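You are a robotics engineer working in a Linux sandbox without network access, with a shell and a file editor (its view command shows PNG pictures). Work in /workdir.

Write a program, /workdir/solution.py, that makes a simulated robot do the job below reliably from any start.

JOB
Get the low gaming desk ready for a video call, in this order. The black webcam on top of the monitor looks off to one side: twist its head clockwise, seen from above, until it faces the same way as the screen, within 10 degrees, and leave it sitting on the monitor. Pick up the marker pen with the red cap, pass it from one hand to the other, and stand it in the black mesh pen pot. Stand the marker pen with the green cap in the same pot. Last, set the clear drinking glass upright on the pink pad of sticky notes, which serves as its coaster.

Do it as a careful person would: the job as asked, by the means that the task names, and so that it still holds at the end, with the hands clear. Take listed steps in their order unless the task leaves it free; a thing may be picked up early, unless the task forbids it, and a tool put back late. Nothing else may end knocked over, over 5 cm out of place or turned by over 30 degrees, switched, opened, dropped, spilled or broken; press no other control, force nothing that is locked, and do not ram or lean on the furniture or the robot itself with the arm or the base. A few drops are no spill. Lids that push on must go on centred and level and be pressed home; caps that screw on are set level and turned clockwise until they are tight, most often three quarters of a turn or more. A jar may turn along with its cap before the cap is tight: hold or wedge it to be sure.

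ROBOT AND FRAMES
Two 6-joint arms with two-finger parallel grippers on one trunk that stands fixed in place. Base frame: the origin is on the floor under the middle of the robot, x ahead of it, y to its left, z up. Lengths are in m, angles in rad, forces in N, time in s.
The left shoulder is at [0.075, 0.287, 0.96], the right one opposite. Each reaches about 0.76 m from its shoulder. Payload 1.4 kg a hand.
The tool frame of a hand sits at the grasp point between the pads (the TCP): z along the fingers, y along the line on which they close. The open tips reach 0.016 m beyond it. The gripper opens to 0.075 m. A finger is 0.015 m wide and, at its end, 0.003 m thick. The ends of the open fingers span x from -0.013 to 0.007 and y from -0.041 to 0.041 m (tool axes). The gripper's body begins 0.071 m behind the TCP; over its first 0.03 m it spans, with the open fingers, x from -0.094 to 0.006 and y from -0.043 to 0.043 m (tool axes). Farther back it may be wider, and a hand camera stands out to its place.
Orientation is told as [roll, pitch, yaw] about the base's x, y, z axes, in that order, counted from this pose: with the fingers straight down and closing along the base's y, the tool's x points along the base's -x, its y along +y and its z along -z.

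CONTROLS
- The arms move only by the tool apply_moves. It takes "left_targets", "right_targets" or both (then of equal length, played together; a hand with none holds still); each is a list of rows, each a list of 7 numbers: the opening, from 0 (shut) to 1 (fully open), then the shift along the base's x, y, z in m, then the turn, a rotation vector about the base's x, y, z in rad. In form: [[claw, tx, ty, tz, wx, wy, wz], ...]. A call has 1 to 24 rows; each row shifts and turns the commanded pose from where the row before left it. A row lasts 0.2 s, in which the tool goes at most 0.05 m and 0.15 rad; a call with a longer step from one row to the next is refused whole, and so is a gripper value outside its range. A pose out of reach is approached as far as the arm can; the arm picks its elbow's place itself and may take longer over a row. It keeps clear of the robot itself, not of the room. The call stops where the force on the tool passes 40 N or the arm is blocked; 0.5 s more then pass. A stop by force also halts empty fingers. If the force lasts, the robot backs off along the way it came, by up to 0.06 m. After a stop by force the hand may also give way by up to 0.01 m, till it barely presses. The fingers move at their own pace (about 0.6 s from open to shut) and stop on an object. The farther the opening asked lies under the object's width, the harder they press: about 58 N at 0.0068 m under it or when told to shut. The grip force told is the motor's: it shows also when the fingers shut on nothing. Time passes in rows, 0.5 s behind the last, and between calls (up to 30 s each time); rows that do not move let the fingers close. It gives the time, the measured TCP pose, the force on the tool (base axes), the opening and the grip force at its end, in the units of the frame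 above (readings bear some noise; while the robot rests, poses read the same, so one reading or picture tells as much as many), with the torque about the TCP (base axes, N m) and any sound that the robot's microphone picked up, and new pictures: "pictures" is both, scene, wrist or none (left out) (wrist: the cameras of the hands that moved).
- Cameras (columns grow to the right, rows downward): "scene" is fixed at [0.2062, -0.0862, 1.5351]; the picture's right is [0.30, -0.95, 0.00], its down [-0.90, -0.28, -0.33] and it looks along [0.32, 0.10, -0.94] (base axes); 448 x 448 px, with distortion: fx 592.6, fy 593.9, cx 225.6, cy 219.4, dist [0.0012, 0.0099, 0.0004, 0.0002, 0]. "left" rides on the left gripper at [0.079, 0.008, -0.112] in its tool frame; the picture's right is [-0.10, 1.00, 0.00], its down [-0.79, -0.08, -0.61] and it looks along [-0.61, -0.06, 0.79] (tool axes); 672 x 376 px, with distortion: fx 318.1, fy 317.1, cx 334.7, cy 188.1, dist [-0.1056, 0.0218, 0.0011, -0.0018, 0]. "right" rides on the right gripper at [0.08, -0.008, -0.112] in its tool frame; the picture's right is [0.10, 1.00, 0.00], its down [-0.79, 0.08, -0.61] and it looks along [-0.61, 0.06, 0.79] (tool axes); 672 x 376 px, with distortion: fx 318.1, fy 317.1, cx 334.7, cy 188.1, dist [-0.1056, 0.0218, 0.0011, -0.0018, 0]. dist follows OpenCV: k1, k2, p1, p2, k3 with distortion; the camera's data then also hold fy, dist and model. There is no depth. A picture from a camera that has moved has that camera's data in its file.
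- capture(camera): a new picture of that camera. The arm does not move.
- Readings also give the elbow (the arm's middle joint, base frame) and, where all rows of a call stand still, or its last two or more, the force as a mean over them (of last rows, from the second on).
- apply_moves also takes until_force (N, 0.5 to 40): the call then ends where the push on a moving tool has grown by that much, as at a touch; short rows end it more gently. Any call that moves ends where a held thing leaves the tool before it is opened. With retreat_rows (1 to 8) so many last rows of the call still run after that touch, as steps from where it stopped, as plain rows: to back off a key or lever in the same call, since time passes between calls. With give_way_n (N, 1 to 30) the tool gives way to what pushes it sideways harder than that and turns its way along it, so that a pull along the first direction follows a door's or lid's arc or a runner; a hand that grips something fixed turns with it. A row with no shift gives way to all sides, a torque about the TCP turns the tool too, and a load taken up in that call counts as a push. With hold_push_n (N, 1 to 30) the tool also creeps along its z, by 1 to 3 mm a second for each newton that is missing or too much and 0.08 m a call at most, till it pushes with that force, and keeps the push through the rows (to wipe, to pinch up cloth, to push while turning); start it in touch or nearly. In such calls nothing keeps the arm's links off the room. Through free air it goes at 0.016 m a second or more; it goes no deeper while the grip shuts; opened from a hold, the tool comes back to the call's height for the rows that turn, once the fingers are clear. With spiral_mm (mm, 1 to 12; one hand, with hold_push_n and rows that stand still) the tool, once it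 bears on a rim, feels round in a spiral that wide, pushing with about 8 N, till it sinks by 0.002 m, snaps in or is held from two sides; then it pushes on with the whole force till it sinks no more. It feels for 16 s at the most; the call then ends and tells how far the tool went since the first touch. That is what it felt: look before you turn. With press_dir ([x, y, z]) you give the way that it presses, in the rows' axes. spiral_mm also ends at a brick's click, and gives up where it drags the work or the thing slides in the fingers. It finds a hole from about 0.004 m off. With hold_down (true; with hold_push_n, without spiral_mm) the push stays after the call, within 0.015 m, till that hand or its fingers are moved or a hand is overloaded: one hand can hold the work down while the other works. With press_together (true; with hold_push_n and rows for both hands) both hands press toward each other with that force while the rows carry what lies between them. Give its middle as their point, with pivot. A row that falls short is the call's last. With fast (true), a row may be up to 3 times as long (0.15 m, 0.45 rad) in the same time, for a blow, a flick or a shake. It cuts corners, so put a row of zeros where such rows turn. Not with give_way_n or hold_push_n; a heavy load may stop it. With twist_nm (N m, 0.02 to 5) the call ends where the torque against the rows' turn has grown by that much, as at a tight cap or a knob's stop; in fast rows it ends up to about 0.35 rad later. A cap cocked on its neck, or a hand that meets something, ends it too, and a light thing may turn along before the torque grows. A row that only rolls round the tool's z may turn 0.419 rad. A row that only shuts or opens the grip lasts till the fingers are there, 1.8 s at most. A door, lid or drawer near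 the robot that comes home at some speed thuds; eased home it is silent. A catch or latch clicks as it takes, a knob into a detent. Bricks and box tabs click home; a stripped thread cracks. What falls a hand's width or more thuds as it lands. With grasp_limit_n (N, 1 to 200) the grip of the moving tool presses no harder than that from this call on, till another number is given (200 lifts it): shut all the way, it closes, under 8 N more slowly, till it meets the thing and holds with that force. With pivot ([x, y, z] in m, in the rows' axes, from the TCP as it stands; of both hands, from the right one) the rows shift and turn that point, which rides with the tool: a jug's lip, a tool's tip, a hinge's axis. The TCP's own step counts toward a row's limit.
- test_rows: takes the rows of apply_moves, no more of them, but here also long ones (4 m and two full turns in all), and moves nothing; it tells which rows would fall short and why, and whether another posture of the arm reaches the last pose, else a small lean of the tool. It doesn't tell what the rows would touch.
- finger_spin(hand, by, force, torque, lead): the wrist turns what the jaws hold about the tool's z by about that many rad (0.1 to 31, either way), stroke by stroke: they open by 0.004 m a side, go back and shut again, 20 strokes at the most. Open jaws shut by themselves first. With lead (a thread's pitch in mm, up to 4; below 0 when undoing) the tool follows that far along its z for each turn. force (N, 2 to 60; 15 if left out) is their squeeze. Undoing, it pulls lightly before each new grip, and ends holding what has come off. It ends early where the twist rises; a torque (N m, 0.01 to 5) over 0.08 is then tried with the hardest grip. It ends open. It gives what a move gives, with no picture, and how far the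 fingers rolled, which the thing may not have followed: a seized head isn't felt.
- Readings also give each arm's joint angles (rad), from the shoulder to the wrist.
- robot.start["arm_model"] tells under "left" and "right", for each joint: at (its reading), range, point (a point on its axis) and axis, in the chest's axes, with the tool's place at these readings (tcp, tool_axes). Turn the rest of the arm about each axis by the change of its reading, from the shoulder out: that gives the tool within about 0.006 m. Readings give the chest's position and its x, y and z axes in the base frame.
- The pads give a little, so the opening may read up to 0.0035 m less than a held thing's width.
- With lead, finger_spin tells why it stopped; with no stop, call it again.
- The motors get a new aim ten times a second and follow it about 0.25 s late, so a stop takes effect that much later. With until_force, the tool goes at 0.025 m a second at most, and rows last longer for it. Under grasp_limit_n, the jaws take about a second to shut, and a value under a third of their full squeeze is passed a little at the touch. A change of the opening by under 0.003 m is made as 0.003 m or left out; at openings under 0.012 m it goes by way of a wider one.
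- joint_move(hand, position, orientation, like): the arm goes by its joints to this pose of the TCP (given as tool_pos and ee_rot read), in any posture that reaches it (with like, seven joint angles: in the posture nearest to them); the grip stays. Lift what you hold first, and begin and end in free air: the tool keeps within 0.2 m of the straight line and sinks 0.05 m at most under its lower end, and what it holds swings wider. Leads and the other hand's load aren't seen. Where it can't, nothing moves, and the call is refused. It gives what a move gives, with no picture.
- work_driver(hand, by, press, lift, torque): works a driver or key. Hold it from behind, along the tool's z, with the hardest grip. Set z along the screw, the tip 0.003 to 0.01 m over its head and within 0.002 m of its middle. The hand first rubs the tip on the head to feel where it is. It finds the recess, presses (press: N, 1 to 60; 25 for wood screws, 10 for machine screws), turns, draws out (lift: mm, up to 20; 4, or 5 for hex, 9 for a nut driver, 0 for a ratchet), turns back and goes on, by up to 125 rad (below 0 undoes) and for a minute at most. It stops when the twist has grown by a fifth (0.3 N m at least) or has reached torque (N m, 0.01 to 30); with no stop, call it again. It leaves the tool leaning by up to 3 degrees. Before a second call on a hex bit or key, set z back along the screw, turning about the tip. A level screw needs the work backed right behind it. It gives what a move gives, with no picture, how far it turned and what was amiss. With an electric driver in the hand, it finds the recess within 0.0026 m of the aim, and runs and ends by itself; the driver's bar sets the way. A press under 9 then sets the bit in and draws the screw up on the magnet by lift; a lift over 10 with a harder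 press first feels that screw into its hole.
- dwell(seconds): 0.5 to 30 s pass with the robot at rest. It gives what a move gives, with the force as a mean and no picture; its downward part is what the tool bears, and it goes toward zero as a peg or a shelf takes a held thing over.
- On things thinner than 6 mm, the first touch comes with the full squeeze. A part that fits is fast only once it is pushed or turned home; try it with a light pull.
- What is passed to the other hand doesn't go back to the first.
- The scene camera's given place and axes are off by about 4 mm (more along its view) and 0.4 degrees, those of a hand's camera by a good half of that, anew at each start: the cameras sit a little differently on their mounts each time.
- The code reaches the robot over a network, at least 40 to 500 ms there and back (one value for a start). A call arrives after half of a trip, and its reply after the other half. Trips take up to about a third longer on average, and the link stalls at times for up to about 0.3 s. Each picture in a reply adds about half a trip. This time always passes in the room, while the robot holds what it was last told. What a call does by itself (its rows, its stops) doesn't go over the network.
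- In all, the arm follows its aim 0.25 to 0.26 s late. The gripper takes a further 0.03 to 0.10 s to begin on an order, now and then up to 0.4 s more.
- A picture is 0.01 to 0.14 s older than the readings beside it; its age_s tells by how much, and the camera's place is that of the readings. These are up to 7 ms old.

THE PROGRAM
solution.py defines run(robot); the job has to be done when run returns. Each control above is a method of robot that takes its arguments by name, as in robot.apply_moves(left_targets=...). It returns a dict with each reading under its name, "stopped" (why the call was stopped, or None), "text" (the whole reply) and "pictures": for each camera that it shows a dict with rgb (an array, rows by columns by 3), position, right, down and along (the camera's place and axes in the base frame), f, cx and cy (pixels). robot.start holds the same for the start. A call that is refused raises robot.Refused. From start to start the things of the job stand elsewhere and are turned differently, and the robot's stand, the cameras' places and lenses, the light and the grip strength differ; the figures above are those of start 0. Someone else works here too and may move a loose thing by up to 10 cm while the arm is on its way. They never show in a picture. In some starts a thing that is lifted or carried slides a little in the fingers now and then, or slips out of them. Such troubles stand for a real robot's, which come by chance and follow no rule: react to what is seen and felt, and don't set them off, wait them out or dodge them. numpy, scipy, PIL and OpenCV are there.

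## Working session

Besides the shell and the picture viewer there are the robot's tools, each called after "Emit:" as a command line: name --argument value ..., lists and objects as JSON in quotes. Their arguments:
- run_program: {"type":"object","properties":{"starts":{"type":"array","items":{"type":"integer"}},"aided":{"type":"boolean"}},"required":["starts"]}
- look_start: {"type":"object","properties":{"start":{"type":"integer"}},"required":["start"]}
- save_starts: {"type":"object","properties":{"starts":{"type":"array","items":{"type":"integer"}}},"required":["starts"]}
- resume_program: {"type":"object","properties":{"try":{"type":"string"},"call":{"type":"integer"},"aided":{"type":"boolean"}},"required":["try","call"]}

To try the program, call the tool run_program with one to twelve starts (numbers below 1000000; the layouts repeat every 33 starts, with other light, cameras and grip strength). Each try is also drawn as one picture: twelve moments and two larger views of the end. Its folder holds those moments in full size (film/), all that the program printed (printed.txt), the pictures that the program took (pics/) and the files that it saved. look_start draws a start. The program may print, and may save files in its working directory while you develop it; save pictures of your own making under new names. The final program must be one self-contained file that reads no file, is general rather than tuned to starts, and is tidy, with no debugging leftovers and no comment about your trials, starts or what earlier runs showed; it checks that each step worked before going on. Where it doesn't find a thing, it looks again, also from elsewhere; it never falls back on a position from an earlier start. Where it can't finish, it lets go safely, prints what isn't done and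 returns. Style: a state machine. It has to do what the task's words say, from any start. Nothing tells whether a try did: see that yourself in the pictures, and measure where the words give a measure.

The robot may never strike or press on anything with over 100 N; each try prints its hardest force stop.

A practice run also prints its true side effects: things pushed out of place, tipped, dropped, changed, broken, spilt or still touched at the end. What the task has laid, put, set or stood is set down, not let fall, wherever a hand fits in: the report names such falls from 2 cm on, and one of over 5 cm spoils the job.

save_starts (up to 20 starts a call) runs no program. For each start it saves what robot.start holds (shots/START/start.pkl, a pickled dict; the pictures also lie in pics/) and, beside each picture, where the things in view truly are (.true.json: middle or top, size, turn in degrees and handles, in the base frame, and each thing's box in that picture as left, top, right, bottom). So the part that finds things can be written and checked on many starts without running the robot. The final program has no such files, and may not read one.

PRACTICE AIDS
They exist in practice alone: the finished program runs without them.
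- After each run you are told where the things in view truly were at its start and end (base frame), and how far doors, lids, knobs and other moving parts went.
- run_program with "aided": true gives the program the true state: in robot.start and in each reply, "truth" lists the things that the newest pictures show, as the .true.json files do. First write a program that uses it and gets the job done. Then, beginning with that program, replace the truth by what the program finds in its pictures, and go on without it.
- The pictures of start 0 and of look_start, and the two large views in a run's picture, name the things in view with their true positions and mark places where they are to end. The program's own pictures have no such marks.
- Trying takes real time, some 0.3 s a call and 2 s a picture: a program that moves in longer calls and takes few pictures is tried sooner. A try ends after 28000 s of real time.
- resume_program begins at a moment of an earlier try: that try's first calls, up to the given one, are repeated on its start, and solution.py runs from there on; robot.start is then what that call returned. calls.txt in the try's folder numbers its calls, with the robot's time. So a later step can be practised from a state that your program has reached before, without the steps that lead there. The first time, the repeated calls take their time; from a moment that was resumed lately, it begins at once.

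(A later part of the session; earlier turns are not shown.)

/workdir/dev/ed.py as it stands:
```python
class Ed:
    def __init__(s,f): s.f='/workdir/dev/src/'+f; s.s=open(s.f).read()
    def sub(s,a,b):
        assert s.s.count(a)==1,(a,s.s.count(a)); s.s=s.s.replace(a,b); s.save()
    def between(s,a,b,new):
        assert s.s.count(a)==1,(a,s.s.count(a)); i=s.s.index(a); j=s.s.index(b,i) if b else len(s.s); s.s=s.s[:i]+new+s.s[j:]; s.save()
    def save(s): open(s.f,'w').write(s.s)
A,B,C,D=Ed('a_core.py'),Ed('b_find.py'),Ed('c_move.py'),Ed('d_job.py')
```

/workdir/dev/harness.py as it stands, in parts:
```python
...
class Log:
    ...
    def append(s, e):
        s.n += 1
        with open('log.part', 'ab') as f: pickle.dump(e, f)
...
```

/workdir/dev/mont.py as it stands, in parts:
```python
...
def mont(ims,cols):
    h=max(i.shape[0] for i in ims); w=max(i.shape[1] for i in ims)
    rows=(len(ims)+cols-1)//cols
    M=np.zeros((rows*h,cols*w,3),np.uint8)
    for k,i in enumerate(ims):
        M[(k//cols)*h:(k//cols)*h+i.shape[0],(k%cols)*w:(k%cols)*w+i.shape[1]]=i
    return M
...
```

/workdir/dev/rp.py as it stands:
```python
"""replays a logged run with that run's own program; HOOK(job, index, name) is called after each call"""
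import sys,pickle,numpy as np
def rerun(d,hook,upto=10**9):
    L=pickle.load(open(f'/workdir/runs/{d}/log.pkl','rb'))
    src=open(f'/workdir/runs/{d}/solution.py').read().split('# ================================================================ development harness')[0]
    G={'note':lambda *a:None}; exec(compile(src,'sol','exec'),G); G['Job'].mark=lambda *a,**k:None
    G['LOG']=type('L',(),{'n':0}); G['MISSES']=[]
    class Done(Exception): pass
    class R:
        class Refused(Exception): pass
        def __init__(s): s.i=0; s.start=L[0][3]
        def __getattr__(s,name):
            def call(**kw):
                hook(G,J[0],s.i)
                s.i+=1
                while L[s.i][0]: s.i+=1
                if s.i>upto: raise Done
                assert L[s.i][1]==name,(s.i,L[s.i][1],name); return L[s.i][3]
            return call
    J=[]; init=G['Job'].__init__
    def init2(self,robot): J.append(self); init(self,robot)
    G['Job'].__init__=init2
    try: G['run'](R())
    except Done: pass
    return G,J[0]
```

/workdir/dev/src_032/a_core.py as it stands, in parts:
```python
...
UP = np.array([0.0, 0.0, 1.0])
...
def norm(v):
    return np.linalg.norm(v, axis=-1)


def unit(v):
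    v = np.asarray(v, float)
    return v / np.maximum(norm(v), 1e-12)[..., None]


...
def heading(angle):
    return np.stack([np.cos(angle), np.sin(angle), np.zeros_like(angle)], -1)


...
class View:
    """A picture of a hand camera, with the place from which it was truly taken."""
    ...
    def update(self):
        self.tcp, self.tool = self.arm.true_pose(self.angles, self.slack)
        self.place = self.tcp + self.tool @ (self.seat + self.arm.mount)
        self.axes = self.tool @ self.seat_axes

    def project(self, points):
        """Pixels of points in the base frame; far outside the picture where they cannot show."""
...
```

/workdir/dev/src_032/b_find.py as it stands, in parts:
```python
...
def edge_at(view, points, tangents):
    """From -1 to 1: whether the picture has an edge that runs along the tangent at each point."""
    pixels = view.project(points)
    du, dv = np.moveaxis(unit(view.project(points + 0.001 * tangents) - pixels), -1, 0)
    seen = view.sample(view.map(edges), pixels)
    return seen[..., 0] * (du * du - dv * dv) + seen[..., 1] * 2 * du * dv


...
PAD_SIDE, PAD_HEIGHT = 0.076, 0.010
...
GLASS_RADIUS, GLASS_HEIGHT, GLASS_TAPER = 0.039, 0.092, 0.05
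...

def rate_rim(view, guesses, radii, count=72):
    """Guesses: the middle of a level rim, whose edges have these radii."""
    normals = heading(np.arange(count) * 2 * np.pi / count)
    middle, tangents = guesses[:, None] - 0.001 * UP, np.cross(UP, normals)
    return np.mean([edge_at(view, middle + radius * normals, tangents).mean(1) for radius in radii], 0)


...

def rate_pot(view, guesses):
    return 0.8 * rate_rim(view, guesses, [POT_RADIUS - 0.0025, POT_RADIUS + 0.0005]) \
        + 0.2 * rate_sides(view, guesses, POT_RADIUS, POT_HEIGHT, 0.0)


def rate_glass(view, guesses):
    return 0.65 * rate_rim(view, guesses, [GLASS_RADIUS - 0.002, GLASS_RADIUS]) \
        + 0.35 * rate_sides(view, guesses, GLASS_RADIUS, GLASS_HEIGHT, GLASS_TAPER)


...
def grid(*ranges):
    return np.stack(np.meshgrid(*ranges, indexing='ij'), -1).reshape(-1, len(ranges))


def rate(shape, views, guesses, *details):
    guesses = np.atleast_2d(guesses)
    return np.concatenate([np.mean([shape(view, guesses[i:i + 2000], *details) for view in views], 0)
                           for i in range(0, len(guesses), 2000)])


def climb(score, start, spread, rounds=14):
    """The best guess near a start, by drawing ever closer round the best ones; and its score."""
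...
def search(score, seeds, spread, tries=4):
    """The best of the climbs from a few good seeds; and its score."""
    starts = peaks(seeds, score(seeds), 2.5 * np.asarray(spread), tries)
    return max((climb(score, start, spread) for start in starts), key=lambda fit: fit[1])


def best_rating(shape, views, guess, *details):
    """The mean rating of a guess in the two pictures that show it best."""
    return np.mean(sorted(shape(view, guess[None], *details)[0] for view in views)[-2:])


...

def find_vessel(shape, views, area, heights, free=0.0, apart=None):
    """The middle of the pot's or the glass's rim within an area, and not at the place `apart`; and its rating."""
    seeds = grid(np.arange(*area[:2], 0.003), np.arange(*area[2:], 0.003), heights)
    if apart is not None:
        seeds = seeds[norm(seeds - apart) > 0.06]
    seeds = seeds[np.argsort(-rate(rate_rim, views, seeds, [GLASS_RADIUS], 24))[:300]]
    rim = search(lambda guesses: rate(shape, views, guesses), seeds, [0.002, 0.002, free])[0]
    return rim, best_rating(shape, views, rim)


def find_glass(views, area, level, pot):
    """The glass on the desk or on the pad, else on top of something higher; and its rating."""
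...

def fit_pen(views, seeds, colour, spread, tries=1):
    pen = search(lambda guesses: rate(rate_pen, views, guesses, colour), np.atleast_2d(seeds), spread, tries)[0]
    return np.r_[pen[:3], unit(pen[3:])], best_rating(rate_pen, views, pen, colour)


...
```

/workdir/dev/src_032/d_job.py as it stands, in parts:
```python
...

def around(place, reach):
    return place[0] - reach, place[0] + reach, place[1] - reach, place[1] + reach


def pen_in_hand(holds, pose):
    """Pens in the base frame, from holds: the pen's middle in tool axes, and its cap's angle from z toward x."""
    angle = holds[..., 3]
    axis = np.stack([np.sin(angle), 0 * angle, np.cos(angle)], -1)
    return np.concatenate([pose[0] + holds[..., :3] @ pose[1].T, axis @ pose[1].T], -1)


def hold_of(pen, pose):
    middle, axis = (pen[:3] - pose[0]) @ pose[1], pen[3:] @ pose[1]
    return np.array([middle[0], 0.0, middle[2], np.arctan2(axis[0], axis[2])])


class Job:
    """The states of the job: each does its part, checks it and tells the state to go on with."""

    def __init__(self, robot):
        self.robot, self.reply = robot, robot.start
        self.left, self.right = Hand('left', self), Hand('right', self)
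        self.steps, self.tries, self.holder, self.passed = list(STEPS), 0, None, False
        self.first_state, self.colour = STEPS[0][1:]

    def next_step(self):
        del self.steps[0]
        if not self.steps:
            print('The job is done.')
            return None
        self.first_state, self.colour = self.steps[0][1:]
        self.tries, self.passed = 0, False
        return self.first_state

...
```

```bash
cd /workdir/dev; python3 - <<'EOF'
exec(open('ed.py').read())
B.between('''def rate_rim(view, guesses, radii, count=72):''', '''def rate_pot(view, guesses):''', '''def vessel_axes(vessels):
    """The axes, as rows, of vessels: each is the middle of its rim and, if it may lean, its turn about x and y."""
    turns = np.zeros(vessels.shape[:-1] + (3,))
    turns[..., :vessels.shape[-1] - 3] = vessels[..., 3:]
    return Rotation.from_rotvec(-turns).as_matrix()


def rate_rim(view, guesses, radii, count=72):
    """Guesses: vessels, whose rim has edges of these radii."""
    axes, ring = vessel_axes(guesses), heading(np.arange(count) * 2 * np.pi / count)
    middle, normals, tangents = guesses[:, None, :3] - 0.001 * axes[:, 2:], ring @ axes, np.cross(UP, ring) @ axes
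    return np.mean([edge_at(view, middle + radius * normals, tangents).mean(1) for radius in radii], 0)


def rate_sides(view, guesses, radius, height, taper):
    """Guesses: vessels, whose sides are rated."""
    depths, up = np.linspace(0.05, 0.95, 16)[:, None] * height, vessel_axes(guesses)[:, 2:]
    line, radii = guesses[:, None, :3] - depths * up, radius - taper * depths
    above = np.sum((view.place - line) * up, -1, keepdims=True)
    sight = view.place - line - above * up
    share = np.clip((radii + taper * above) / norm(sight)[..., None], -1, 1)
    normals = [share * unit(sight) + sign * np.sqrt(1 - share ** 2) * np.cross(up, unit(sight)) for sign in (-1, 1)]
    return np.mean([edge_at(view, line + radii * normal, up + taper * normal).mean(1) for normal in normals], 0)


''')
EOF
cat > gl.py <<'EOF'
import pickle,sys,time,numpy as np,cv2
sys.path.insert(0,'/workdir/dev')
from mont import mont
src=''.join(open('/workdir/dev/src/'+f).read() for f in ('a_core.py','b_find.py','c_move.py','d_job.py'))
note=lambda *a:None
exec(compile(src,'sol','exec'))
np.set_printoptions(precision=1,suppress=True,linewidth=160)
def mkviews(ds):
    out=[]
    for d in ds:
        v=View.__new__(View); v.__dict__.update(d); out.append(v)
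    return out
def load(f):
    D=pickle.load(open(f,'rb')); D['views']=mkviews(D['views']); return D
def show(g): return g*np.array([1e3,1e3,1e3,57.3,57.3])[:len(g)]
def draw(v,gs,sc=2.5,half=90):
    im=cv2.resize((255*(v.rgb[:,:,::-1]/255.)**0.7).astype(np.uint8),None,fx=sc,fy=sc,interpolation=cv2.INTER_CUBIC)
    for g,col in zip(gs,[(0,255,255),(255,0,255),(0,255,0)]):
        ax=vessel_axes(g)
        for d,r in ((0,GLASS_RADIUS),(GLASS_HEIGHT,GLASS_RADIUS-GLASS_TAPER*GLASS_HEIGHT)):
            for p in v.project(g[:3]-d*ax[2]+r*heading(np.arange(24)*np.pi/12)@ax):
                cv2.circle(im,tuple(((p+0.5)*sc-0.5).round().astype(int).tolist()),1,col,-1)
    c=(v.project(gs[0][:3]-0.04*vessel_axes(gs[0])[2])*sc).astype(int); h=int(half*sc)
    im=cv2.copyMakeBorder(im,h,h,h,h,cv2.BORDER_CONSTANT); c=np.clip(c,0,[672*sc-1,376*sc-1]).astype(int)
    return im[c[1]:c[1]+2*h,c[0]:c[0]+2*h]
EOF
cat > t25.py <<'EOF'
from gl import *
ims=[]
for f,seed in (('037_start70033',[0.314,0.04,0.406,0,-0.22]),('038_start40',[0.305,0.035,0.402,0,-0.6])):
    D=load(f'/workdir/runs/{f}/glass.pkl'); V=D['views']
    g,r=climb(lambda G:rate(rate_glass,V,G),seed,[0.004]*3+[0.1]*2,25)
    print(f,show(g),r,'centre',show(g[:3]-0.046*vessel_axes(g)[2]),D['truth'][0]['centre'],D['level'],[round(float(rate_glass(v,g[None])[0]),2) for v in V])
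    for sub in ([0,1],[0,1,2],[3,4],[3,4,5]):
        W=[V[i] for i in sub]; t=time.time()
        u,ru=find_glass(W,D['area'],D['level'],D['pot'])
        h,rh=climb(lambda G:rate(rate_glass,W,G),g,[0.002]*3+[0.05]*2,20)
        print(sub,'upright',show(u),round(ru,2),'lean',show(h),round(best_rating(rate_glass,W,h),2),round(time.time()-t,1))
    ims+=[draw(v,[g],2,80) for v in V]
cv2.imwrite('a.png',mont(ims,4))
EOF
python3 t25.py
```

```text
037_start70033 [291.4  38.  406.8  26.3  12.5] 0.31325723322148563 centre [281.8  58.2 366.6] [0.324, 0.04, 0.361] 0.31258035153527686 [0.39, 0.15, 0.12, 0.35, 0.33, 0.54]
[0, 1] upright [287.4  44.9 404.6] 0.5 lean [292.9  37.4 396.5  21.8   6.1] 0.33 0.7
[0, 1, 2] upright [286.8  46.5 414.6] 0.51 lean [284.8  42.  412.7  12.  -15.4] 0.44 1.0
[3, 4] upright [289.2  44.7 404.6] 0.54 lean [288.   42.7 403.   17.4  -6.5] 0.64 0.7
[3, 4, 5] upright [288.8  45.5 404.6] 0.55 lean [291.9  37.1 406.9  26.5  13.4] 0.46 1.0
038_start40 [295.   42.6 415.8  -9.2 -19.5] 0.217157376937151 centre [310.2  35.3 373.1] [0.332, 0.031, 0.365] 0.31185709399716766 [0.36, 0.14, 0.19, 0.3, 0.07, 0.25]
[0, 1] upright [284.3  36.9 403.9] 0.44 lean [297.8  43.5 410.6  -9.4 -18.4] 0.27 0.6
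[0, 1, 2] upright [284.4  37.4 403.9] 0.44 lean [292.3  44.6 420.9  -9.  -19.7] 0.29 0.9
[3, 4] upright [287.   37.4 403.9] 0.43 lean [296.8  40.5 414.   -8.4 -18.6] 0.22 0.6
[3, 4, 5] upright [286.7  39.  403.9] 0.42 lean [296.5  40.2 415.3  -8.5 -17.6] 0.29 0.9
```

View /workdir/dev/a.png

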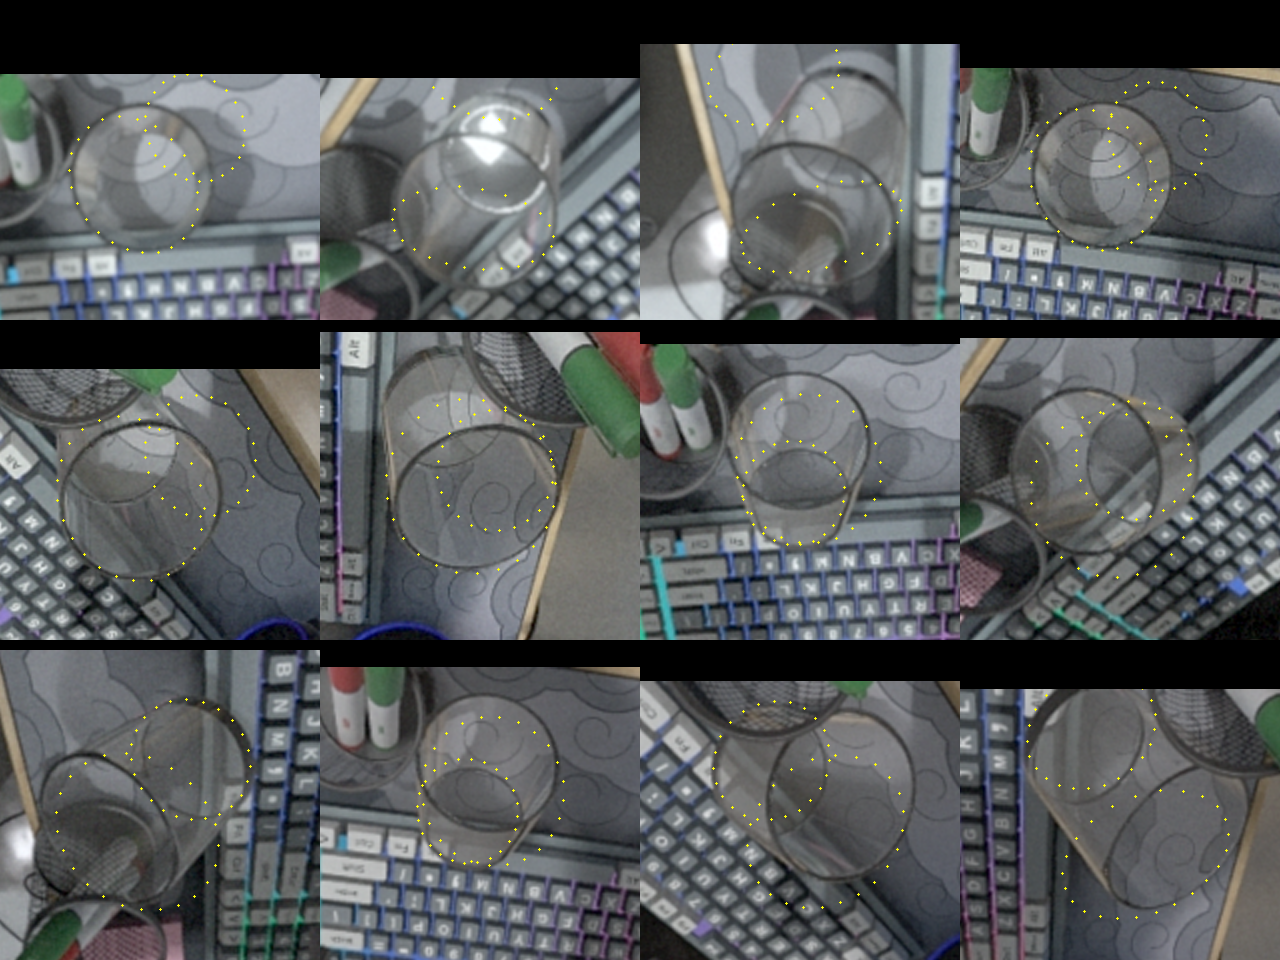

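```bash
cd /workdir/dev; python3 - <<'EOF'
exec(open('ed.py').read())
B.between('''def find_vessel(shape, views, area, heights, free=0.0, apart=None):''', '''def fit_pen(views, seeds''', '''def around(place, reach):
    return place[0] - reach, place[0] + reach, place[1] - reach, place[1] + reach


def find_vessel(shape, views, area, heights, free=0.0, apart=None, leans=()):
    """The pot or the glass within an area, and not at the place `apart`; and its rating.

    Its height, and its lean where turns about x and y are given, may differ from the given ones by `free`.
    """
    seeds = grid(np.arange(*area[:2], 0.003), np.arange(*area[2:], 0.003), heights, *leans)
    if apart is not None:
        seeds = seeds[norm(seeds[:, :3] - apart[:3]) > 0.06]
    seeds = seeds[np.argsort(-rate(rate_rim, views, seeds, [GLASS_RADIUS], 24))[:300]]
    spread = [0.002, 0.002, free] + [free / GLASS_RADIUS] * len(leans)
    vessel = search(lambda guesses: rate(shape, views, guesses), seeds, spread)[0]
    return vessel, best_rating(shape, views, vessel)


def find_glass(views, area, level, pot):
    """The glass on the desk or on the pad, else on top of something higher, or leaning; and its rating."""
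    fits = [find_vessel(rate_glass, views, area, level + GLASS_HEIGHT + base, apart=pot) for base in (0, PAD_HEIGHT)]
    if max(rating for _, rating in fits) < 0.4:
        heights = level + GLASS_HEIGHT + np.arange(0.016, 0.11, 0.005)
        fits.append(find_vessel(rate_glass, views, area, heights, 0.002, pot))
    glass, rating = max(fits, key=lambda fit: fit[1])
    leaning = find_vessel(rate_glass, views, around(glass, 0.021), glass[2] + np.array([-0.005, 0, 0.005]), 0.002,
                          pot, [np.radians(np.arange(-48, 49, 8))] * 2)
    if norm(leaning[0][3:]) > np.radians(6) and leaning[1] > rating + 0.05:
        return leaning
    return glass, rating


''')
D.sub('''def around(place, reach):
    return place[0] - reach, place[0] + reach, place[1] - reach, place[1] + reach


''', '')
EOF
cat > t25.py <<'EOF'
from gl import *
ims=[]
for f in ('037_start70033','038_start40'):
    D=load(f'/workdir/runs/{f}/glass.pkl'); V=D['views']; print(f,show(D['pot']))
    for sub in ([0,1],[0,1,2],[3,4],[3,4,5],[0,1,2,3,4,5]):
        W=[V[i] for i in sub]; t=time.time()
        g,r=find_glass(W,D['area'],D['level'],D['pot'])
        print(sub,show(g),round(r,2),round(time.time()-t,1),[round(float(rate_glass(v,g[None])[0]),2) for v in V])
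    ims+=[draw(v,[g],2,80) for v in V]
cv2.imwrite('a.png',mont(ims,4))
EOF
python3 t25.py
```

```text
037_start70033 [260.4 -36.6 410.6]
[0, 1] [287.4  44.9 404.6] 0.5 1.3 [0.67, 0.34, 0.29, 0.63, 0.36, 0.41]
[0, 1, 2] [286.1  44.  406.   -2.6 -17.7] 0.57 1.8 [0.66, 0.49, 0.48, 0.68, 0.53, 0.51]
[3, 4] [287.1  43.8 403.8   7.8 -17.9] 0.67 1.2 [0.59, 0.39, 0.39, 0.71, 0.63, 0.5]
[3, 4, 5] [285.8  43.7 407.1   6.3 -17.7] 0.66 1.9 [0.62, 0.43, 0.4, 0.69, 0.61, 0.63]
[0, 1, 2, 3, 4, 5] [287.8  44.6 404.6] 0.66 3.8 [0.66, 0.33, 0.29, 0.66, 0.36, 0.4]
038_start40 [262.2 -38.2 409.9]
[0, 1] [281.7  38.9 403.1  -7.1 -29.9] 0.63 1.3 [0.66, 0.6, 0.37, 0.64, 0.55, 0.34]
[0, 1, 2] [280.6  39.3 406.5  -5.3 -32.3] 0.62 1.9 [0.65, 0.59, 0.51, 0.61, 0.51, 0.54]
[3, 4] [282.   37.6 404.1  -3.  -31.5] 0.62 1.2 [0.64, 0.54, 0.43, 0.65, 0.6, 0.39]
[3, 4, 5] [280.7  37.4 407.   -3.3 -32.6] 0.61 1.8 [0.65, 0.5, 0.5, 0.63, 0.58, 0.52]
[0, 1, 2, 3, 4, 5] [285.7  37.9 403.9] 0.63 3.8 [0.63, 0.2, 0.19, 0.63, 0.21, 0.21]
```

View /workdir/dev/a.png

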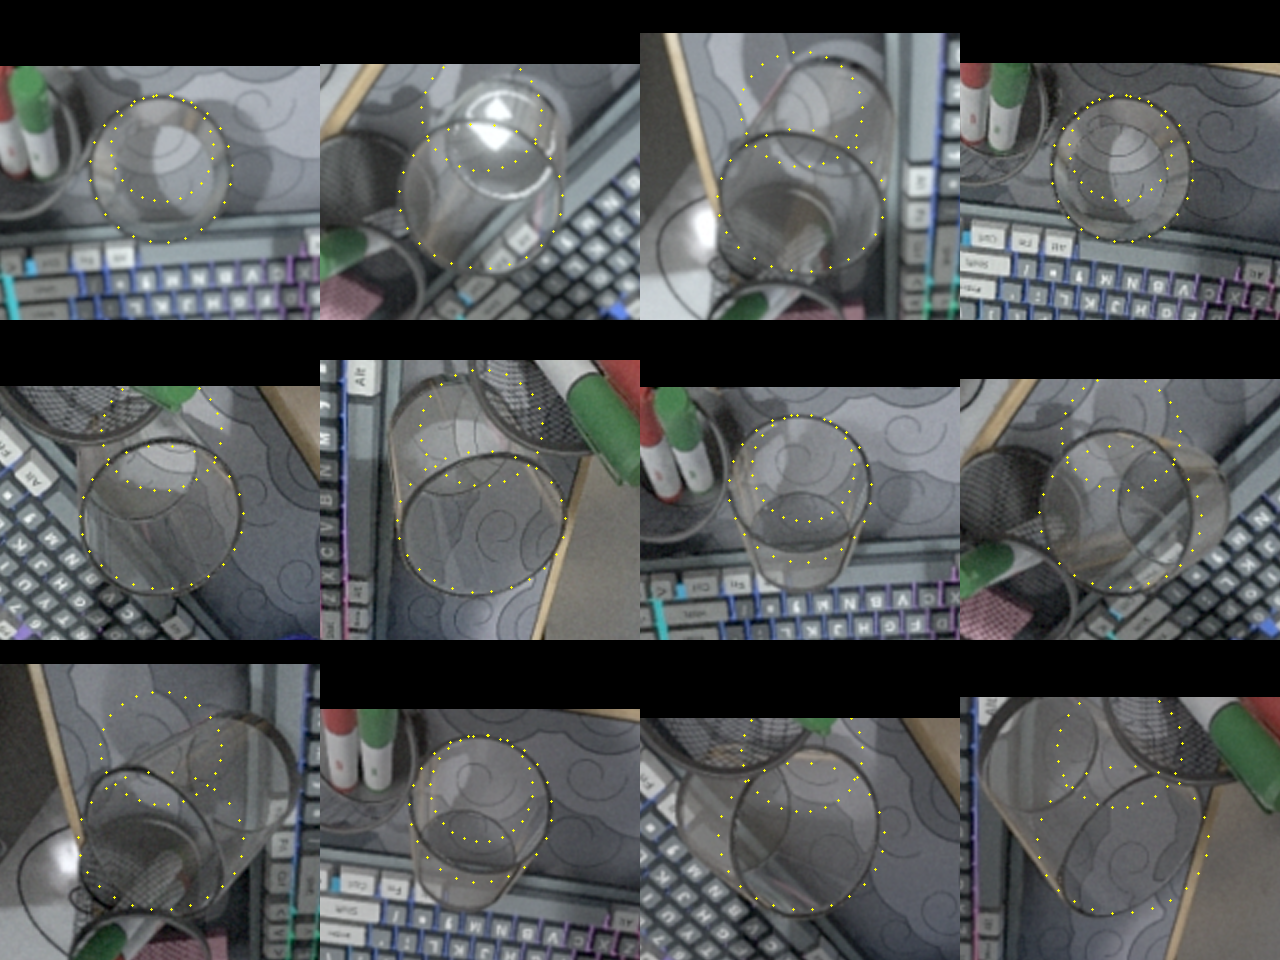

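```bash
cd /workdir/dev; nproc; free -g | head -2; ls ../runs/02[3478]*/log.pkl ../runs/03[04]*/log.pkl | wc -l; mkdir -p gd; cat > t26.py <<'EOF'
import sys,pickle,numpy as np
from rp import rerun
d=sys.argv[1]; out=[]
L=pickle.load(open(f'/workdir/runs/{d}/log.pkl','rb'))
cur=[0]
def hook(G,job,i):
    cur[0]=i
    if 'patched' in G: return
    G['patched']=1; old=G['find_glass']
    def fg(views,area,level,pot):
        r=old(views,area,level,pot)
        keys='rgb place axes tcp tool width lens distortion'.split()
        t=next(([t for t in e[3].get('truth') or [] if t['name']=='tumbler'] for e in L[cur[0]::-1] if any(t['name']=='tumbler' for t in e[3].get('truth') or [])),None)
        out.append(dict(views=[{k:getattr(v,k) for k in keys} for v in views],area=area,level=level,pot=pot,fit=r,truth=t,call=cur[0],run=d))
        return r
    G['find_glass']=fg
try: rerun(d,hook)
except BaseException as e: print(d,'ERR',repr(e)[:100])
pickle.dump(out,open(f'gd/{d}.pkl','wb')); print(d,len(out))
EOF
ls -d ../runs/02[478]*/ ../runs/030*/ | xargs -n1 basename | head -40 | tr '\n' ' '
```

```text
2
               total        used        free      shared  buff/cache   available
Mem:               3           0           3           0           0           3
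39
024_start33 024_start36 024_start41 024_start44 024_start45 024_start48 024_start51 024_start54 024_start73 024_start75 027_start205 027_start208 027_start311 027_start312 027_start315 027_start318 027_start321 027_start332 028_start400 028_start402 028_start404 028_start409 028_start412 028_start413 028_start419 028_start435 028_start464 028_start497 030_start70006 
```

```bash
cd /workdir/dev; time (ls -d ../runs/02[478]*/ ../runs/030*/ | xargs -n1 basename | OMP_NUM_THREADS=1 OPENBLAS_NUM_THREADS=1 timeout 560 xargs -P2 -n1 python3 t26.py 2>&1 | tr '\n' ';')
```

```text
The job is done.;024_start33 2;The job is done.;024_start36 2;The job is done.;024_start41 2;The job is done.;024_start44 2;The job is done.;024_start45 2;The job is done.;024_start48 3;The job is done.;024_start51 3;The job is done.;024_start54 3;The job is done.;024_start73 3;The job is done.;024_start75 3;The job is done.;027_start205 3;pick_glass: the glass is not where it was seen;pick_glass: the glass is not where it was seen;pick_glass: the glass is not where it was seen;The job is done.;027_start208 6;The job is done.;027_start311 3;The job is done.;027_start312 3;
real	9m20.029s
user	16m29.503s
sys	0m46.611s
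```

```bash
cd /workdir/dev; cat > t27.py <<'EOF'
from gl import *
import glob
# ring profile on upright cases: rating of a circle at each depth and radius
deps=np.arange(0.066,0.098,0.002); rads=np.arange(0.028,0.039,0.001); T=np.zeros((len(deps),len(rads))); n=0
for f in sorted(glob.glob('gd/*.pkl')):
    for D in pickle.load(open(f,'rb')):
        V=mkviews(D['views']); g=D['fit'][0]
        for j,r in enumerate(rads):
            T[:,j]+=rate(rate_rim,V,g-(deps[:,None]-0.001)*UP,[r])
        n+=1
np.set_printoptions(precision=2)
print(n,rads*1e3)
for d,row in zip(deps,T/n): print(round(d*1e3),row)
EOF
python3 t27.py
```

```text
40 [28. 29. 30. 31. 32. 33. 34. 35. 36. 37. 38.]
66 [0.16 0.19 0.21 0.22 0.21 0.2  0.19 0.19 0.18 0.19 0.2 ]
68 [0.17 0.21 0.23 0.23 0.22 0.21 0.2  0.19 0.19 0.19 0.19]
70 [0.18 0.22 0.25 0.26 0.24 0.23 0.22 0.2  0.2  0.19 0.19]
72 [0.18 0.23 0.27 0.28 0.27 0.25 0.23 0.22 0.21 0.2  0.19]
74 [0.17 0.22 0.27 0.3  0.3  0.28 0.26 0.24 0.22 0.2  0.19]
76 [0.15 0.21 0.28 0.31 0.33 0.31 0.29 0.26 0.23 0.21 0.19]
78 [0.12 0.19 0.27 0.32 0.34 0.34 0.32 0.29 0.25 0.22 0.2 ]
80 [0.1  0.17 0.25 0.31 0.35 0.36 0.35 0.32 0.28 0.25 0.22]
82 [0.1  0.15 0.23 0.3  0.35 0.37 0.37 0.35 0.32 0.28 0.25]
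84 [0.09 0.14 0.21 0.27 0.33 0.37 0.38 0.38 0.36 0.32 0.27]
86 [0.09 0.14 0.19 0.25 0.31 0.36 0.39 0.4  0.38 0.35 0.29]
88 [0.1  0.14 0.18 0.23 0.29 0.34 0.39 0.41 0.4  0.37 0.31]
90 [0.1  0.14 0.18 0.22 0.28 0.34 0.38 0.41 0.4  0.37 0.32]
92 [0.1  0.13 0.17 0.22 0.28 0.34 0.38 0.4  0.39 0.36 0.31]
94 [0.11 0.13 0.17 0.22 0.28 0.34 0.37 0.39 0.38 0.34 0.3 ]
96 [0.11 0.13 0.17 0.22 0.28 0.33 0.36 0.37 0.36 0.32 0.28]
```

```bash
cd /workdir/dev; cat > t28.py <<'EOF'
from gl import *
import glob
def rate_whole(view,guesses):
    feet=guesses.copy(); feet[:,:3]-=(GLASS_HEIGHT-0.004)*vessel_axes(guesses)[:,2]
    return 0.7*rate_glass(view,guesses)+0.3*rate_rim(view,feet,[0.035])
def test(name,W,g,pot,r):
    o=[name,len(W),round(r,2)]
    for shape in (rate_glass,rate_whole):
        h=find_vessel(shape,W,around(g,0.021),g[2]+np.array([-0.005,0,0.005]),0.002,pot,[np.radians(np.arange(-48,49,8))]*2)[0]
        u=climb(lambda G:rate(shape,W,G),g,[0.002]*3)
        o+=['|',show(h-np.r_[g,0,0]),round(rate(shape,W,h)[0]-rate(shape,W,g)[0],2),round(rate(shape,W,h)[0]-u[1],2)]
    print(*o)
for f in ('037_start70033','038_start40'):
    D=load(f'/workdir/runs/{f}/glass.pkl'); V=D['views']
    for sub in ([0,1],[0,1,2],[3,4],[3,4,5]):
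        W=[V[i] for i in sub]
        g,r=find_vessel(rate_glass,W,D['area'],D['level']+GLASS_HEIGHT,apart=D['pot'])
        test(f[9:],W,g,D['pot'],r)
for f in sorted(glob.glob('gd/*.pkl')):
    for D in pickle.load(open(f,'rb')):
        test(D['run'][9:],mkviews(D['views']),D['fit'][0],D['pot'],D['fit'][1])
EOF
python3 t28.py
```

```text
70033 2 0.5 | [ -0.5  -0.6   0.4  -4.6 -17.7] 0.03 0.03 | [ 0.4  0.4  5.2  2.  -0.9] 0.02 0.01
70033 3 0.5 | [ -0.8   0.4   1.2  -2.7 -17.7] 0.1 0.08 | [ -0.2   0.3   0.1   3.7 -17.3] 0.09 0.07
70033 2 0.54 | [ -2.1  -1.   -0.8   7.8 -17.9] 0.13 0.13 | [-1.  -2.  -2.2 17.5 -6.2] 0.1 0.09
70033 3 0.55 | [ -2.9  -1.8   2.6   6.3 -17.7] 0.16 0.13 | [ -3.   -1.9   2.9   6.5 -17.1] 0.13 0.11
40 2 0.44 | [ -2.6   1.9  -0.7  -7.1 -29.9] 0.19 0.15 | [ -3.8   2.8   2.   -6.1 -32.5] 0.23 0.22
40 3 0.44 | [ -3.9   1.8   2.6  -5.3 -32.3] 0.23 0.21 | [ -4.    2.    2.5  -5.9 -32.5] 0.27 0.25
40 2 0.43 | [ -5.1   0.2   0.3  -3.  -31.5] 0.2 0.16 | [ -5.4  -0.1   1.   -3.3 -32. ] 0.23 0.23
40 3 0.42 | [ -6.   -1.6   3.1  -3.3 -32.6] 0.23 0.21 | [ -6.   -1.6   3.2  -3.4 -32.5] 0.26 0.26
33 2 0.6 | [ 0.  -0.1 -2.2 -2.7 -2. ] 0.03 0.02 | [ 1.  -0.9 -3.6  0.1 -0.8] 0.01 0.01
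33 2 0.58 | [-1.  -0.3  0.4  0.5 -1.8] 0.01 0.01 | [-1.2 -0.5  1.   0.5 -1.7] 0.01 0.01
36 2 0.65 | [-0.1  0.1 -1.2 -1.9 -1.2] 0.02 0.01 | [-0.4  0.5 -1.5 -1.4 -1.1] 0.0 0.0
36 2 0.63 | [ 1.   0.1 -1.9  4.  -0. ] 0.01 0.01 | [-1.  -0.2  1.   0.1 -1.6] 0.0 0.0
41 2 0.58 | [-0.2 -1.  -3.   0.7 -1.3] 0.04 0.02 | [-0.2 -1.1 -3.1  0.6 -1.3] 0.03 0.02
41 2 0.64 | [ 1.7  1.2 -4.3  1.6 -2.8] 0.01 0.01 | [-0.5 -0.2  0.3  0.1 -0.5] 0.0 0.0
44 2 0.6 | [-0.1 -0.8 -4.  -1.6 -1.4] 0.06 0.03 | [-0.3 -0.6 -4.3 -1.1 -1.4] 0.05 0.02
44 2 0.65 | [ 0.5  0.6 -1.4 -0.2 -0.5] 0.01 0.0 | [ 0.3  0.3 -1.   0.1 -0.1] 0.0 0.0
45 2 0.64 | [ 0.5 -0.2 -3.6 -3.5 -1.6] 0.04 0.03 | [ 1.  -0.6 -3.4 -0.9  0.2] 0.02 0.0
45 2 0.58 | [ 0.2  0.6 -1.6 -0.1 -0.9] 0.01 0.01 | [-0.2 -0.1 -0.5  0.5 -0.4] 0.0 0.0
48 2 0.69 | [-0.2  0.5 -1.7 -2.8 -1.4] 0.03 0.02 | [ 0.4 -0.  -1.5 -0.7  0.2] 0.01 0.01
48 2 0.65 | [-0.3  0.7 -1.1 -3.9 -2. ] 0.04 0.04 | [-0.9  0.7 -0.7 -0.  -1.4] 0.02 0.01
48 2 0.64 | [ 1.3  0.7 -2.7  4.3 -0.7] 0.02 0.02 | [-2.2 -1.   3.   0.6 -1.7] 0.01 0.01
51 2 0.69 | [-1.   0.3 -1.5 -0.  -2.1] 0.05 0.03 | [-1.   0.6 -1.9 -1.1 -1.3] 0.02 0.01
51 2 0.65 | [-1.1  0.4 -1.   0.5 -1.9] 0.05 0.03 | [-1.   0.7 -2.  -0.9 -1. ] 0.03 0.01
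51 2 0.63 | [-0.3 -0.   0.7 -0.2 -0.2] 0.0 0.0 | [-1.9 -1.5  2.7  1.4 -1.3] 0.0 0.0
54 2 0.63 | [-0.1 -0.1 -2.7 -2.4 -1.3] 0.03 0.01 | [ 0.6 -0.7 -2.5  0.1  0.2] 0.01 0.0
54 2 0.58 | [-0.6  0.1 -2.2 -0.3 -1.5] 0.04 0.03 | [ 0.1 -0.8 -2.8  1.2 -0.4] 0.02 0.01
54 2 0.65 | [-1.3 -1.   2.   1.3 -1.1] 0.0 0.0 | [-1.9 -1.4  3.3  1.1 -1. ] 0.01 0.01
73 2 0.68 | [ 0.9 -0.2 -2.6 -2.1 -0.7] 0.04 0.03 | [ 0.7 -0.3 -2.7 -1.4 -0.9] 0.03 0.02
73 2 0.65 | [ 1.6 -0.5 -4.6 -2.4 -0.7] 0.05 0.01 | [ 0.9 -0.5 -3.3 -1.  -0.7] 0.03 0.0
73 2 0.64 | [ 2.1  1.  -7.   3.8 -3.1] 0.02 0.01 | [ 0.8  0.7 -3.   0.2 -0.1] 0.01 0.0
75 2 0.67 | [ 0.2 -0.2 -2.6 -2.  -1.1] 0.03 0.02 | [ 0.2 -0.1 -2.  -1.2 -0.9] 0.03 0.02
75 2 0.61 | [ 1.1  0.3 -4.3 -4.6 -2.1] 0.05 0.03 | [ 0.3  0.1 -2.4 -1.2 -0.9] 0.01 0.0
75 2 0.62 | [ 0.4  0.6 -1.4  0.8 -1.9] 0.0 0.0 | [-0.2 -0.1 -0.3  1.1 -0.5] 0.01 0.01
205 2 0.63 | [ 0.3 -0.3 -4.  -1.9 -1.4] 0.04 0.01 | [ 0.5 -0.7 -4.1  0.4  0.1] 0.01 0.0
205 2 0.55 | [ 1.1 -0.4 -6.1 -4.2 -2.3] 0.08 0.03 | [ 0.9 -1.4 -4.8  1.1 -0.1] 0.04 0.0
205 2 0.6 | [ 0.7  0.8 -3.2  0.2 -0.7] 0.01 0.01 | [ 0.   0.5 -1.8  0.  -0.4] 0.0 0.0
208 2 0.68 | [-0.4  0.4 -1.7 -2.9 -2.1] 0.02 0.01 | [ 0.   0.  -1.1 -0.6 -0.1] 0.0 0.0
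208 2 0.64 | [ 0.2  1.1 -1.  -4.1 -0.4] 0.02 0.02 | [ 0.1  0.  -1.1 -0.2 -0.1] 0.0 0.0
208 2 0.64 | [ 0.3  0.7 -1.3 -4.  -1. ] 0.03 0.03 | [ 0.1 -0.2 -1.5 -0.  -0.5] 0.01 0.01
208 2 0.64 | [ 0.2  0.7 -1.3 -4.1 -0.8] 0.02 0.02 | [ 0.2 -0.5 -1.4  0.5 -0.2] 0.01 0.01
208 2 0.64 | [ 0.2  0.8 -1.3 -4.1 -0.9] 0.02 0.02 | [-0.1 -0.2 -0.6  0.5 -0.1] 0.01 0.01
208 2 0.64 | [ 0.6  0.3 -1.6  5.5 -1.1] 0.02 0.02 | [-0.7 -0.   1.1  0.1 -0.6] 0.01 0.01
311 2 0.62 | [-0.7  0.6 -2.4 -2.1 -2.3] 0.03 0.01 | [ 0.7 -0.3 -3.3 -0.1  0.4] 0.01 0.0
311 2 0.57 | [-0.4 -0.  -2.5 -0.9 -1.9] 0.05 0.03 | [ 0.1 -0.9 -3.4  0.9 -0.7] 0.02 0.0
311 2 0.61 | [ 0.9  0.5 -4.2  6.9 -2.9] 0.01 0.01 | [-0.9 -1.   0.8  1.1 -1.1] 0.01 0.01
312 2 0.41 | [ 0.3 -1.   1.1  1.7  0.9] 0.01 0.01 | [ 0.2 -1.   1.   1.3  0.4] 0.0 0.0
312 2 0.61 | [ 0.5 -0.3 -2.1 -0.5 -0.9] 0.01 0.01 | [ 0.1 -0.2 -1.8 -0.1 -0.3] 0.01 0.0
312 2 0.59 | [-0.   0.  -0.1  0.1 -0.4] 0.0 0.0 | [-0.1 -0.1  0.1  0.3 -0.4] 0.0 0.0
```

```bash
cd /workdir/dev; cat > t29.py <<'EOF'
from gl import *
def rate_whole(view,guesses):
    feet=guesses.copy(); feet[:,:3]-=(GLASS_HEIGHT-0.004)*vessel_axes(guesses)[:,2]
    return 0.7*rate_glass(view,guesses)+0.3*rate_rim(view,feet,[0.035])
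D=load('/workdir/runs/037_start70033/glass.pkl'); V=D['views']
np.set_printoptions(precision=2)
best=None
for tx in (-4,0,4,8):
    row=[]
    for ty in (-20,-17,-14,-11,-8):
        t=np.radians([tx,ty]); g,r=climb(lambda G:rate(rate_whole,V,G),np.r_[0.286,0.044,0.406,t],[0.002]*3+[0,0]); row.append(r)
        if best is None or r>best[1]: best=g,r
    print(tx,np.array(row))
g=climb(lambda G:rate(rate_whole,V,G),best[0],[0.001]*3+[0.02]*2)[0]; print(show(g))
cv2.imwrite('a.png',mont([draw(v,[g],3,70) for v in V],3))
EOF
python3 t29.py
```

```text
-4 [0.36 0.4  0.34 0.35 0.33]
0 [0.41 0.34 0.41 0.43 0.39]
4 [0.43 0.41 0.38 0.36 0.35]
8 [0.42 0.44 0.35 0.35 0.34]
[285.93  43.92 406.99   5.04 -17.7 ]
```

View /workdir/dev/a.png

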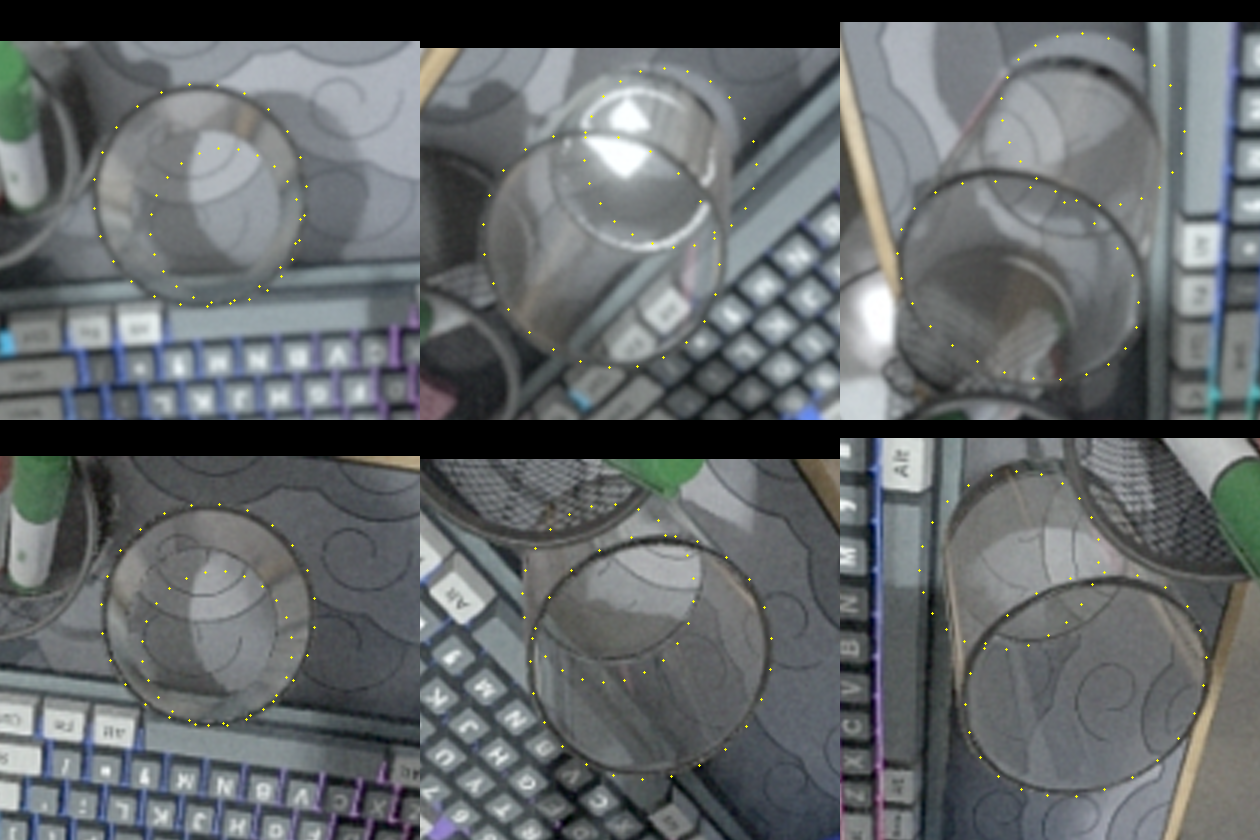

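```bash
cd /workdir/dev; cat > t30.py <<'EOF'
from gl import *
def ring(view,guesses,depth,radii):
    feet=guesses.copy(); feet[:,:3]-=depth*vessel_axes(guesses)[:,2]
    return rate_rim(view,feet,radii)
rim=lambda v,G:rate_rim(v,G,[GLASS_RADIUS-0.002,GLASS_RADIUS]); sides=lambda v,G:rate_sides(v,G,GLASS_RADIUS,GLASS_HEIGHT,GLASS_TAPER)
D=load('/workdir/runs/037_start70033/glass.pkl'); V=D['views']
np.set_printoptions(precision=2)
g=climb(lambda G:rate(rim,V,G),np.r_[0.286,0.044,0.406,0,-0.22],[0.002]*3+[0.05]*2)[0]; print('rim only',show(g))
for sub in ([0,1],[0,1,2],[3,4],[3,4,5]):
    print(sub,show(climb(lambda G:rate(rim,[V[i] for i in sub],G),np.r_[0.286,0.044,0.406,0,0],[0.002]*3+[0.1]*2)[0]))
tys=np.arange(-20,-7,1.5)
for name,f in dict(rim=rim,sides=sides,foot=lambda v,G:ring(v,G,0.088,[0.035]),inner=lambda v,G:ring(v,G,0.079,[0.0325])).items():
    print(name,tys)
    for tx in (-3,-1.5,0,1.5,3,4.5,6):
        print(tx,rate(f,V,np.array([np.r_[g[:3],np.radians([tx,ty])] for ty in tys])))
EOF
python3 t30.py
```

```text
rim only [286.76  44.38 407.54  -0.31 -10.2 ]
[0, 1] [287.54  44.69 405.89  -6.85  -8.98]
[0, 1, 2] [287.09  44.57 406.92  -3.22 -10.62]
[3, 4] [287.39  44.13 403.85   6.06 -13.44]
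[3, 4, 5] [286.47  44.05 407.09   2.88 -10.35]
rim [-20.  -18.5 -17.  -15.5 -14.  -12.5 -11.   -9.5  -8. ]
-3 [0.53 0.55 0.56 0.57 0.58 0.59 0.59 0.59 0.59]
-1.5 [0.54 0.55 0.57 0.58 0.59 0.6  0.6  0.6  0.6 ]
0 [0.54 0.56 0.57 0.59 0.6  0.6  0.61 0.61 0.6 ]
1.5 [0.54 0.55 0.57 0.58 0.59 0.6  0.6  0.6  0.6 ]
3 [0.53 0.55 0.56 0.57 0.58 0.59 0.59 0.59 0.59]
4.5 [0.52 0.54 0.55 0.56 0.57 0.57 0.58 0.57 0.57]
6 [0.51 0.52 0.53 0.54 0.55 0.55 0.56 0.55 0.55]
sides [-20.  -18.5 -17.  -15.5 -14.  -12.5 -11.   -9.5  -8. ]
-3 [0.32 0.42 0.28 0.13 0.11 0.16 0.16 0.12 0.13]
-1.5 [0.34 0.48 0.05 0.1  0.16 0.17 0.19 0.08 0.09]
0 [0.38 0.44 0.03 0.09 0.15 0.23 0.2  0.11 0.13]
1.5 [0.39 0.53 0.09 0.2  0.18 0.18 0.18 0.08 0.07]
3 [0.46 0.52 0.32 0.25 0.16 0.13 0.13 0.11 0.17]
4.5 [0.49 0.55 0.37 0.15 0.14 0.1  0.06 0.1  0.12]
6 [0.5  0.55 0.57 0.38 0.31 0.07 0.04 0.09 0.1 ]
foot [-20.  -18.5 -17.  -15.5 -14.  -12.5 -11.   -9.5  -8. ]
-3 [0.03 0.1  0.14 0.17 0.2  0.22 0.22 0.19 0.16]
-1.5 [0.05 0.11 0.15 0.19 0.25 0.31 0.3  0.23 0.17]
0 [0.1  0.15 0.17 0.21 0.28 0.35 0.32 0.24 0.19]
1.5 [0.1  0.16 0.19 0.21 0.26 0.29 0.26 0.23 0.2 ]
3 [0.1  0.16 0.19 0.21 0.23 0.24 0.21 0.2  0.19]
4.5 [0.12 0.18 0.21 0.22 0.22 0.21 0.19 0.19 0.17]
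6 [0.12 0.18 0.2  0.21 0.21 0.2  0.17 0.17 0.14]
inner [-20.  -18.5 -17.  -15.5 -14.  -12.5 -11.   -9.5  -8. ]
-3 [0.07 0.1  0.11 0.13 0.16 0.21 0.23 0.22 0.19]
-1.5 [0.1  0.13 0.15 0.17 0.24 0.33 0.34 0.28 0.22]
0 [0.13 0.16 0.18 0.21 0.29 0.36 0.36 0.3  0.22]
1.5 [0.14 0.16 0.19 0.22 0.26 0.29 0.28 0.24 0.19]
3 [0.14 0.16 0.19 0.22 0.23 0.22 0.21 0.19 0.16]
4.5 [0.14 0.17 0.2  0.23 0.22 0.2  0.19 0.17 0.14]
6 [0.14 0.17 0.2  0.23 0.22 0.19 0.18 0.17 0.15]
```

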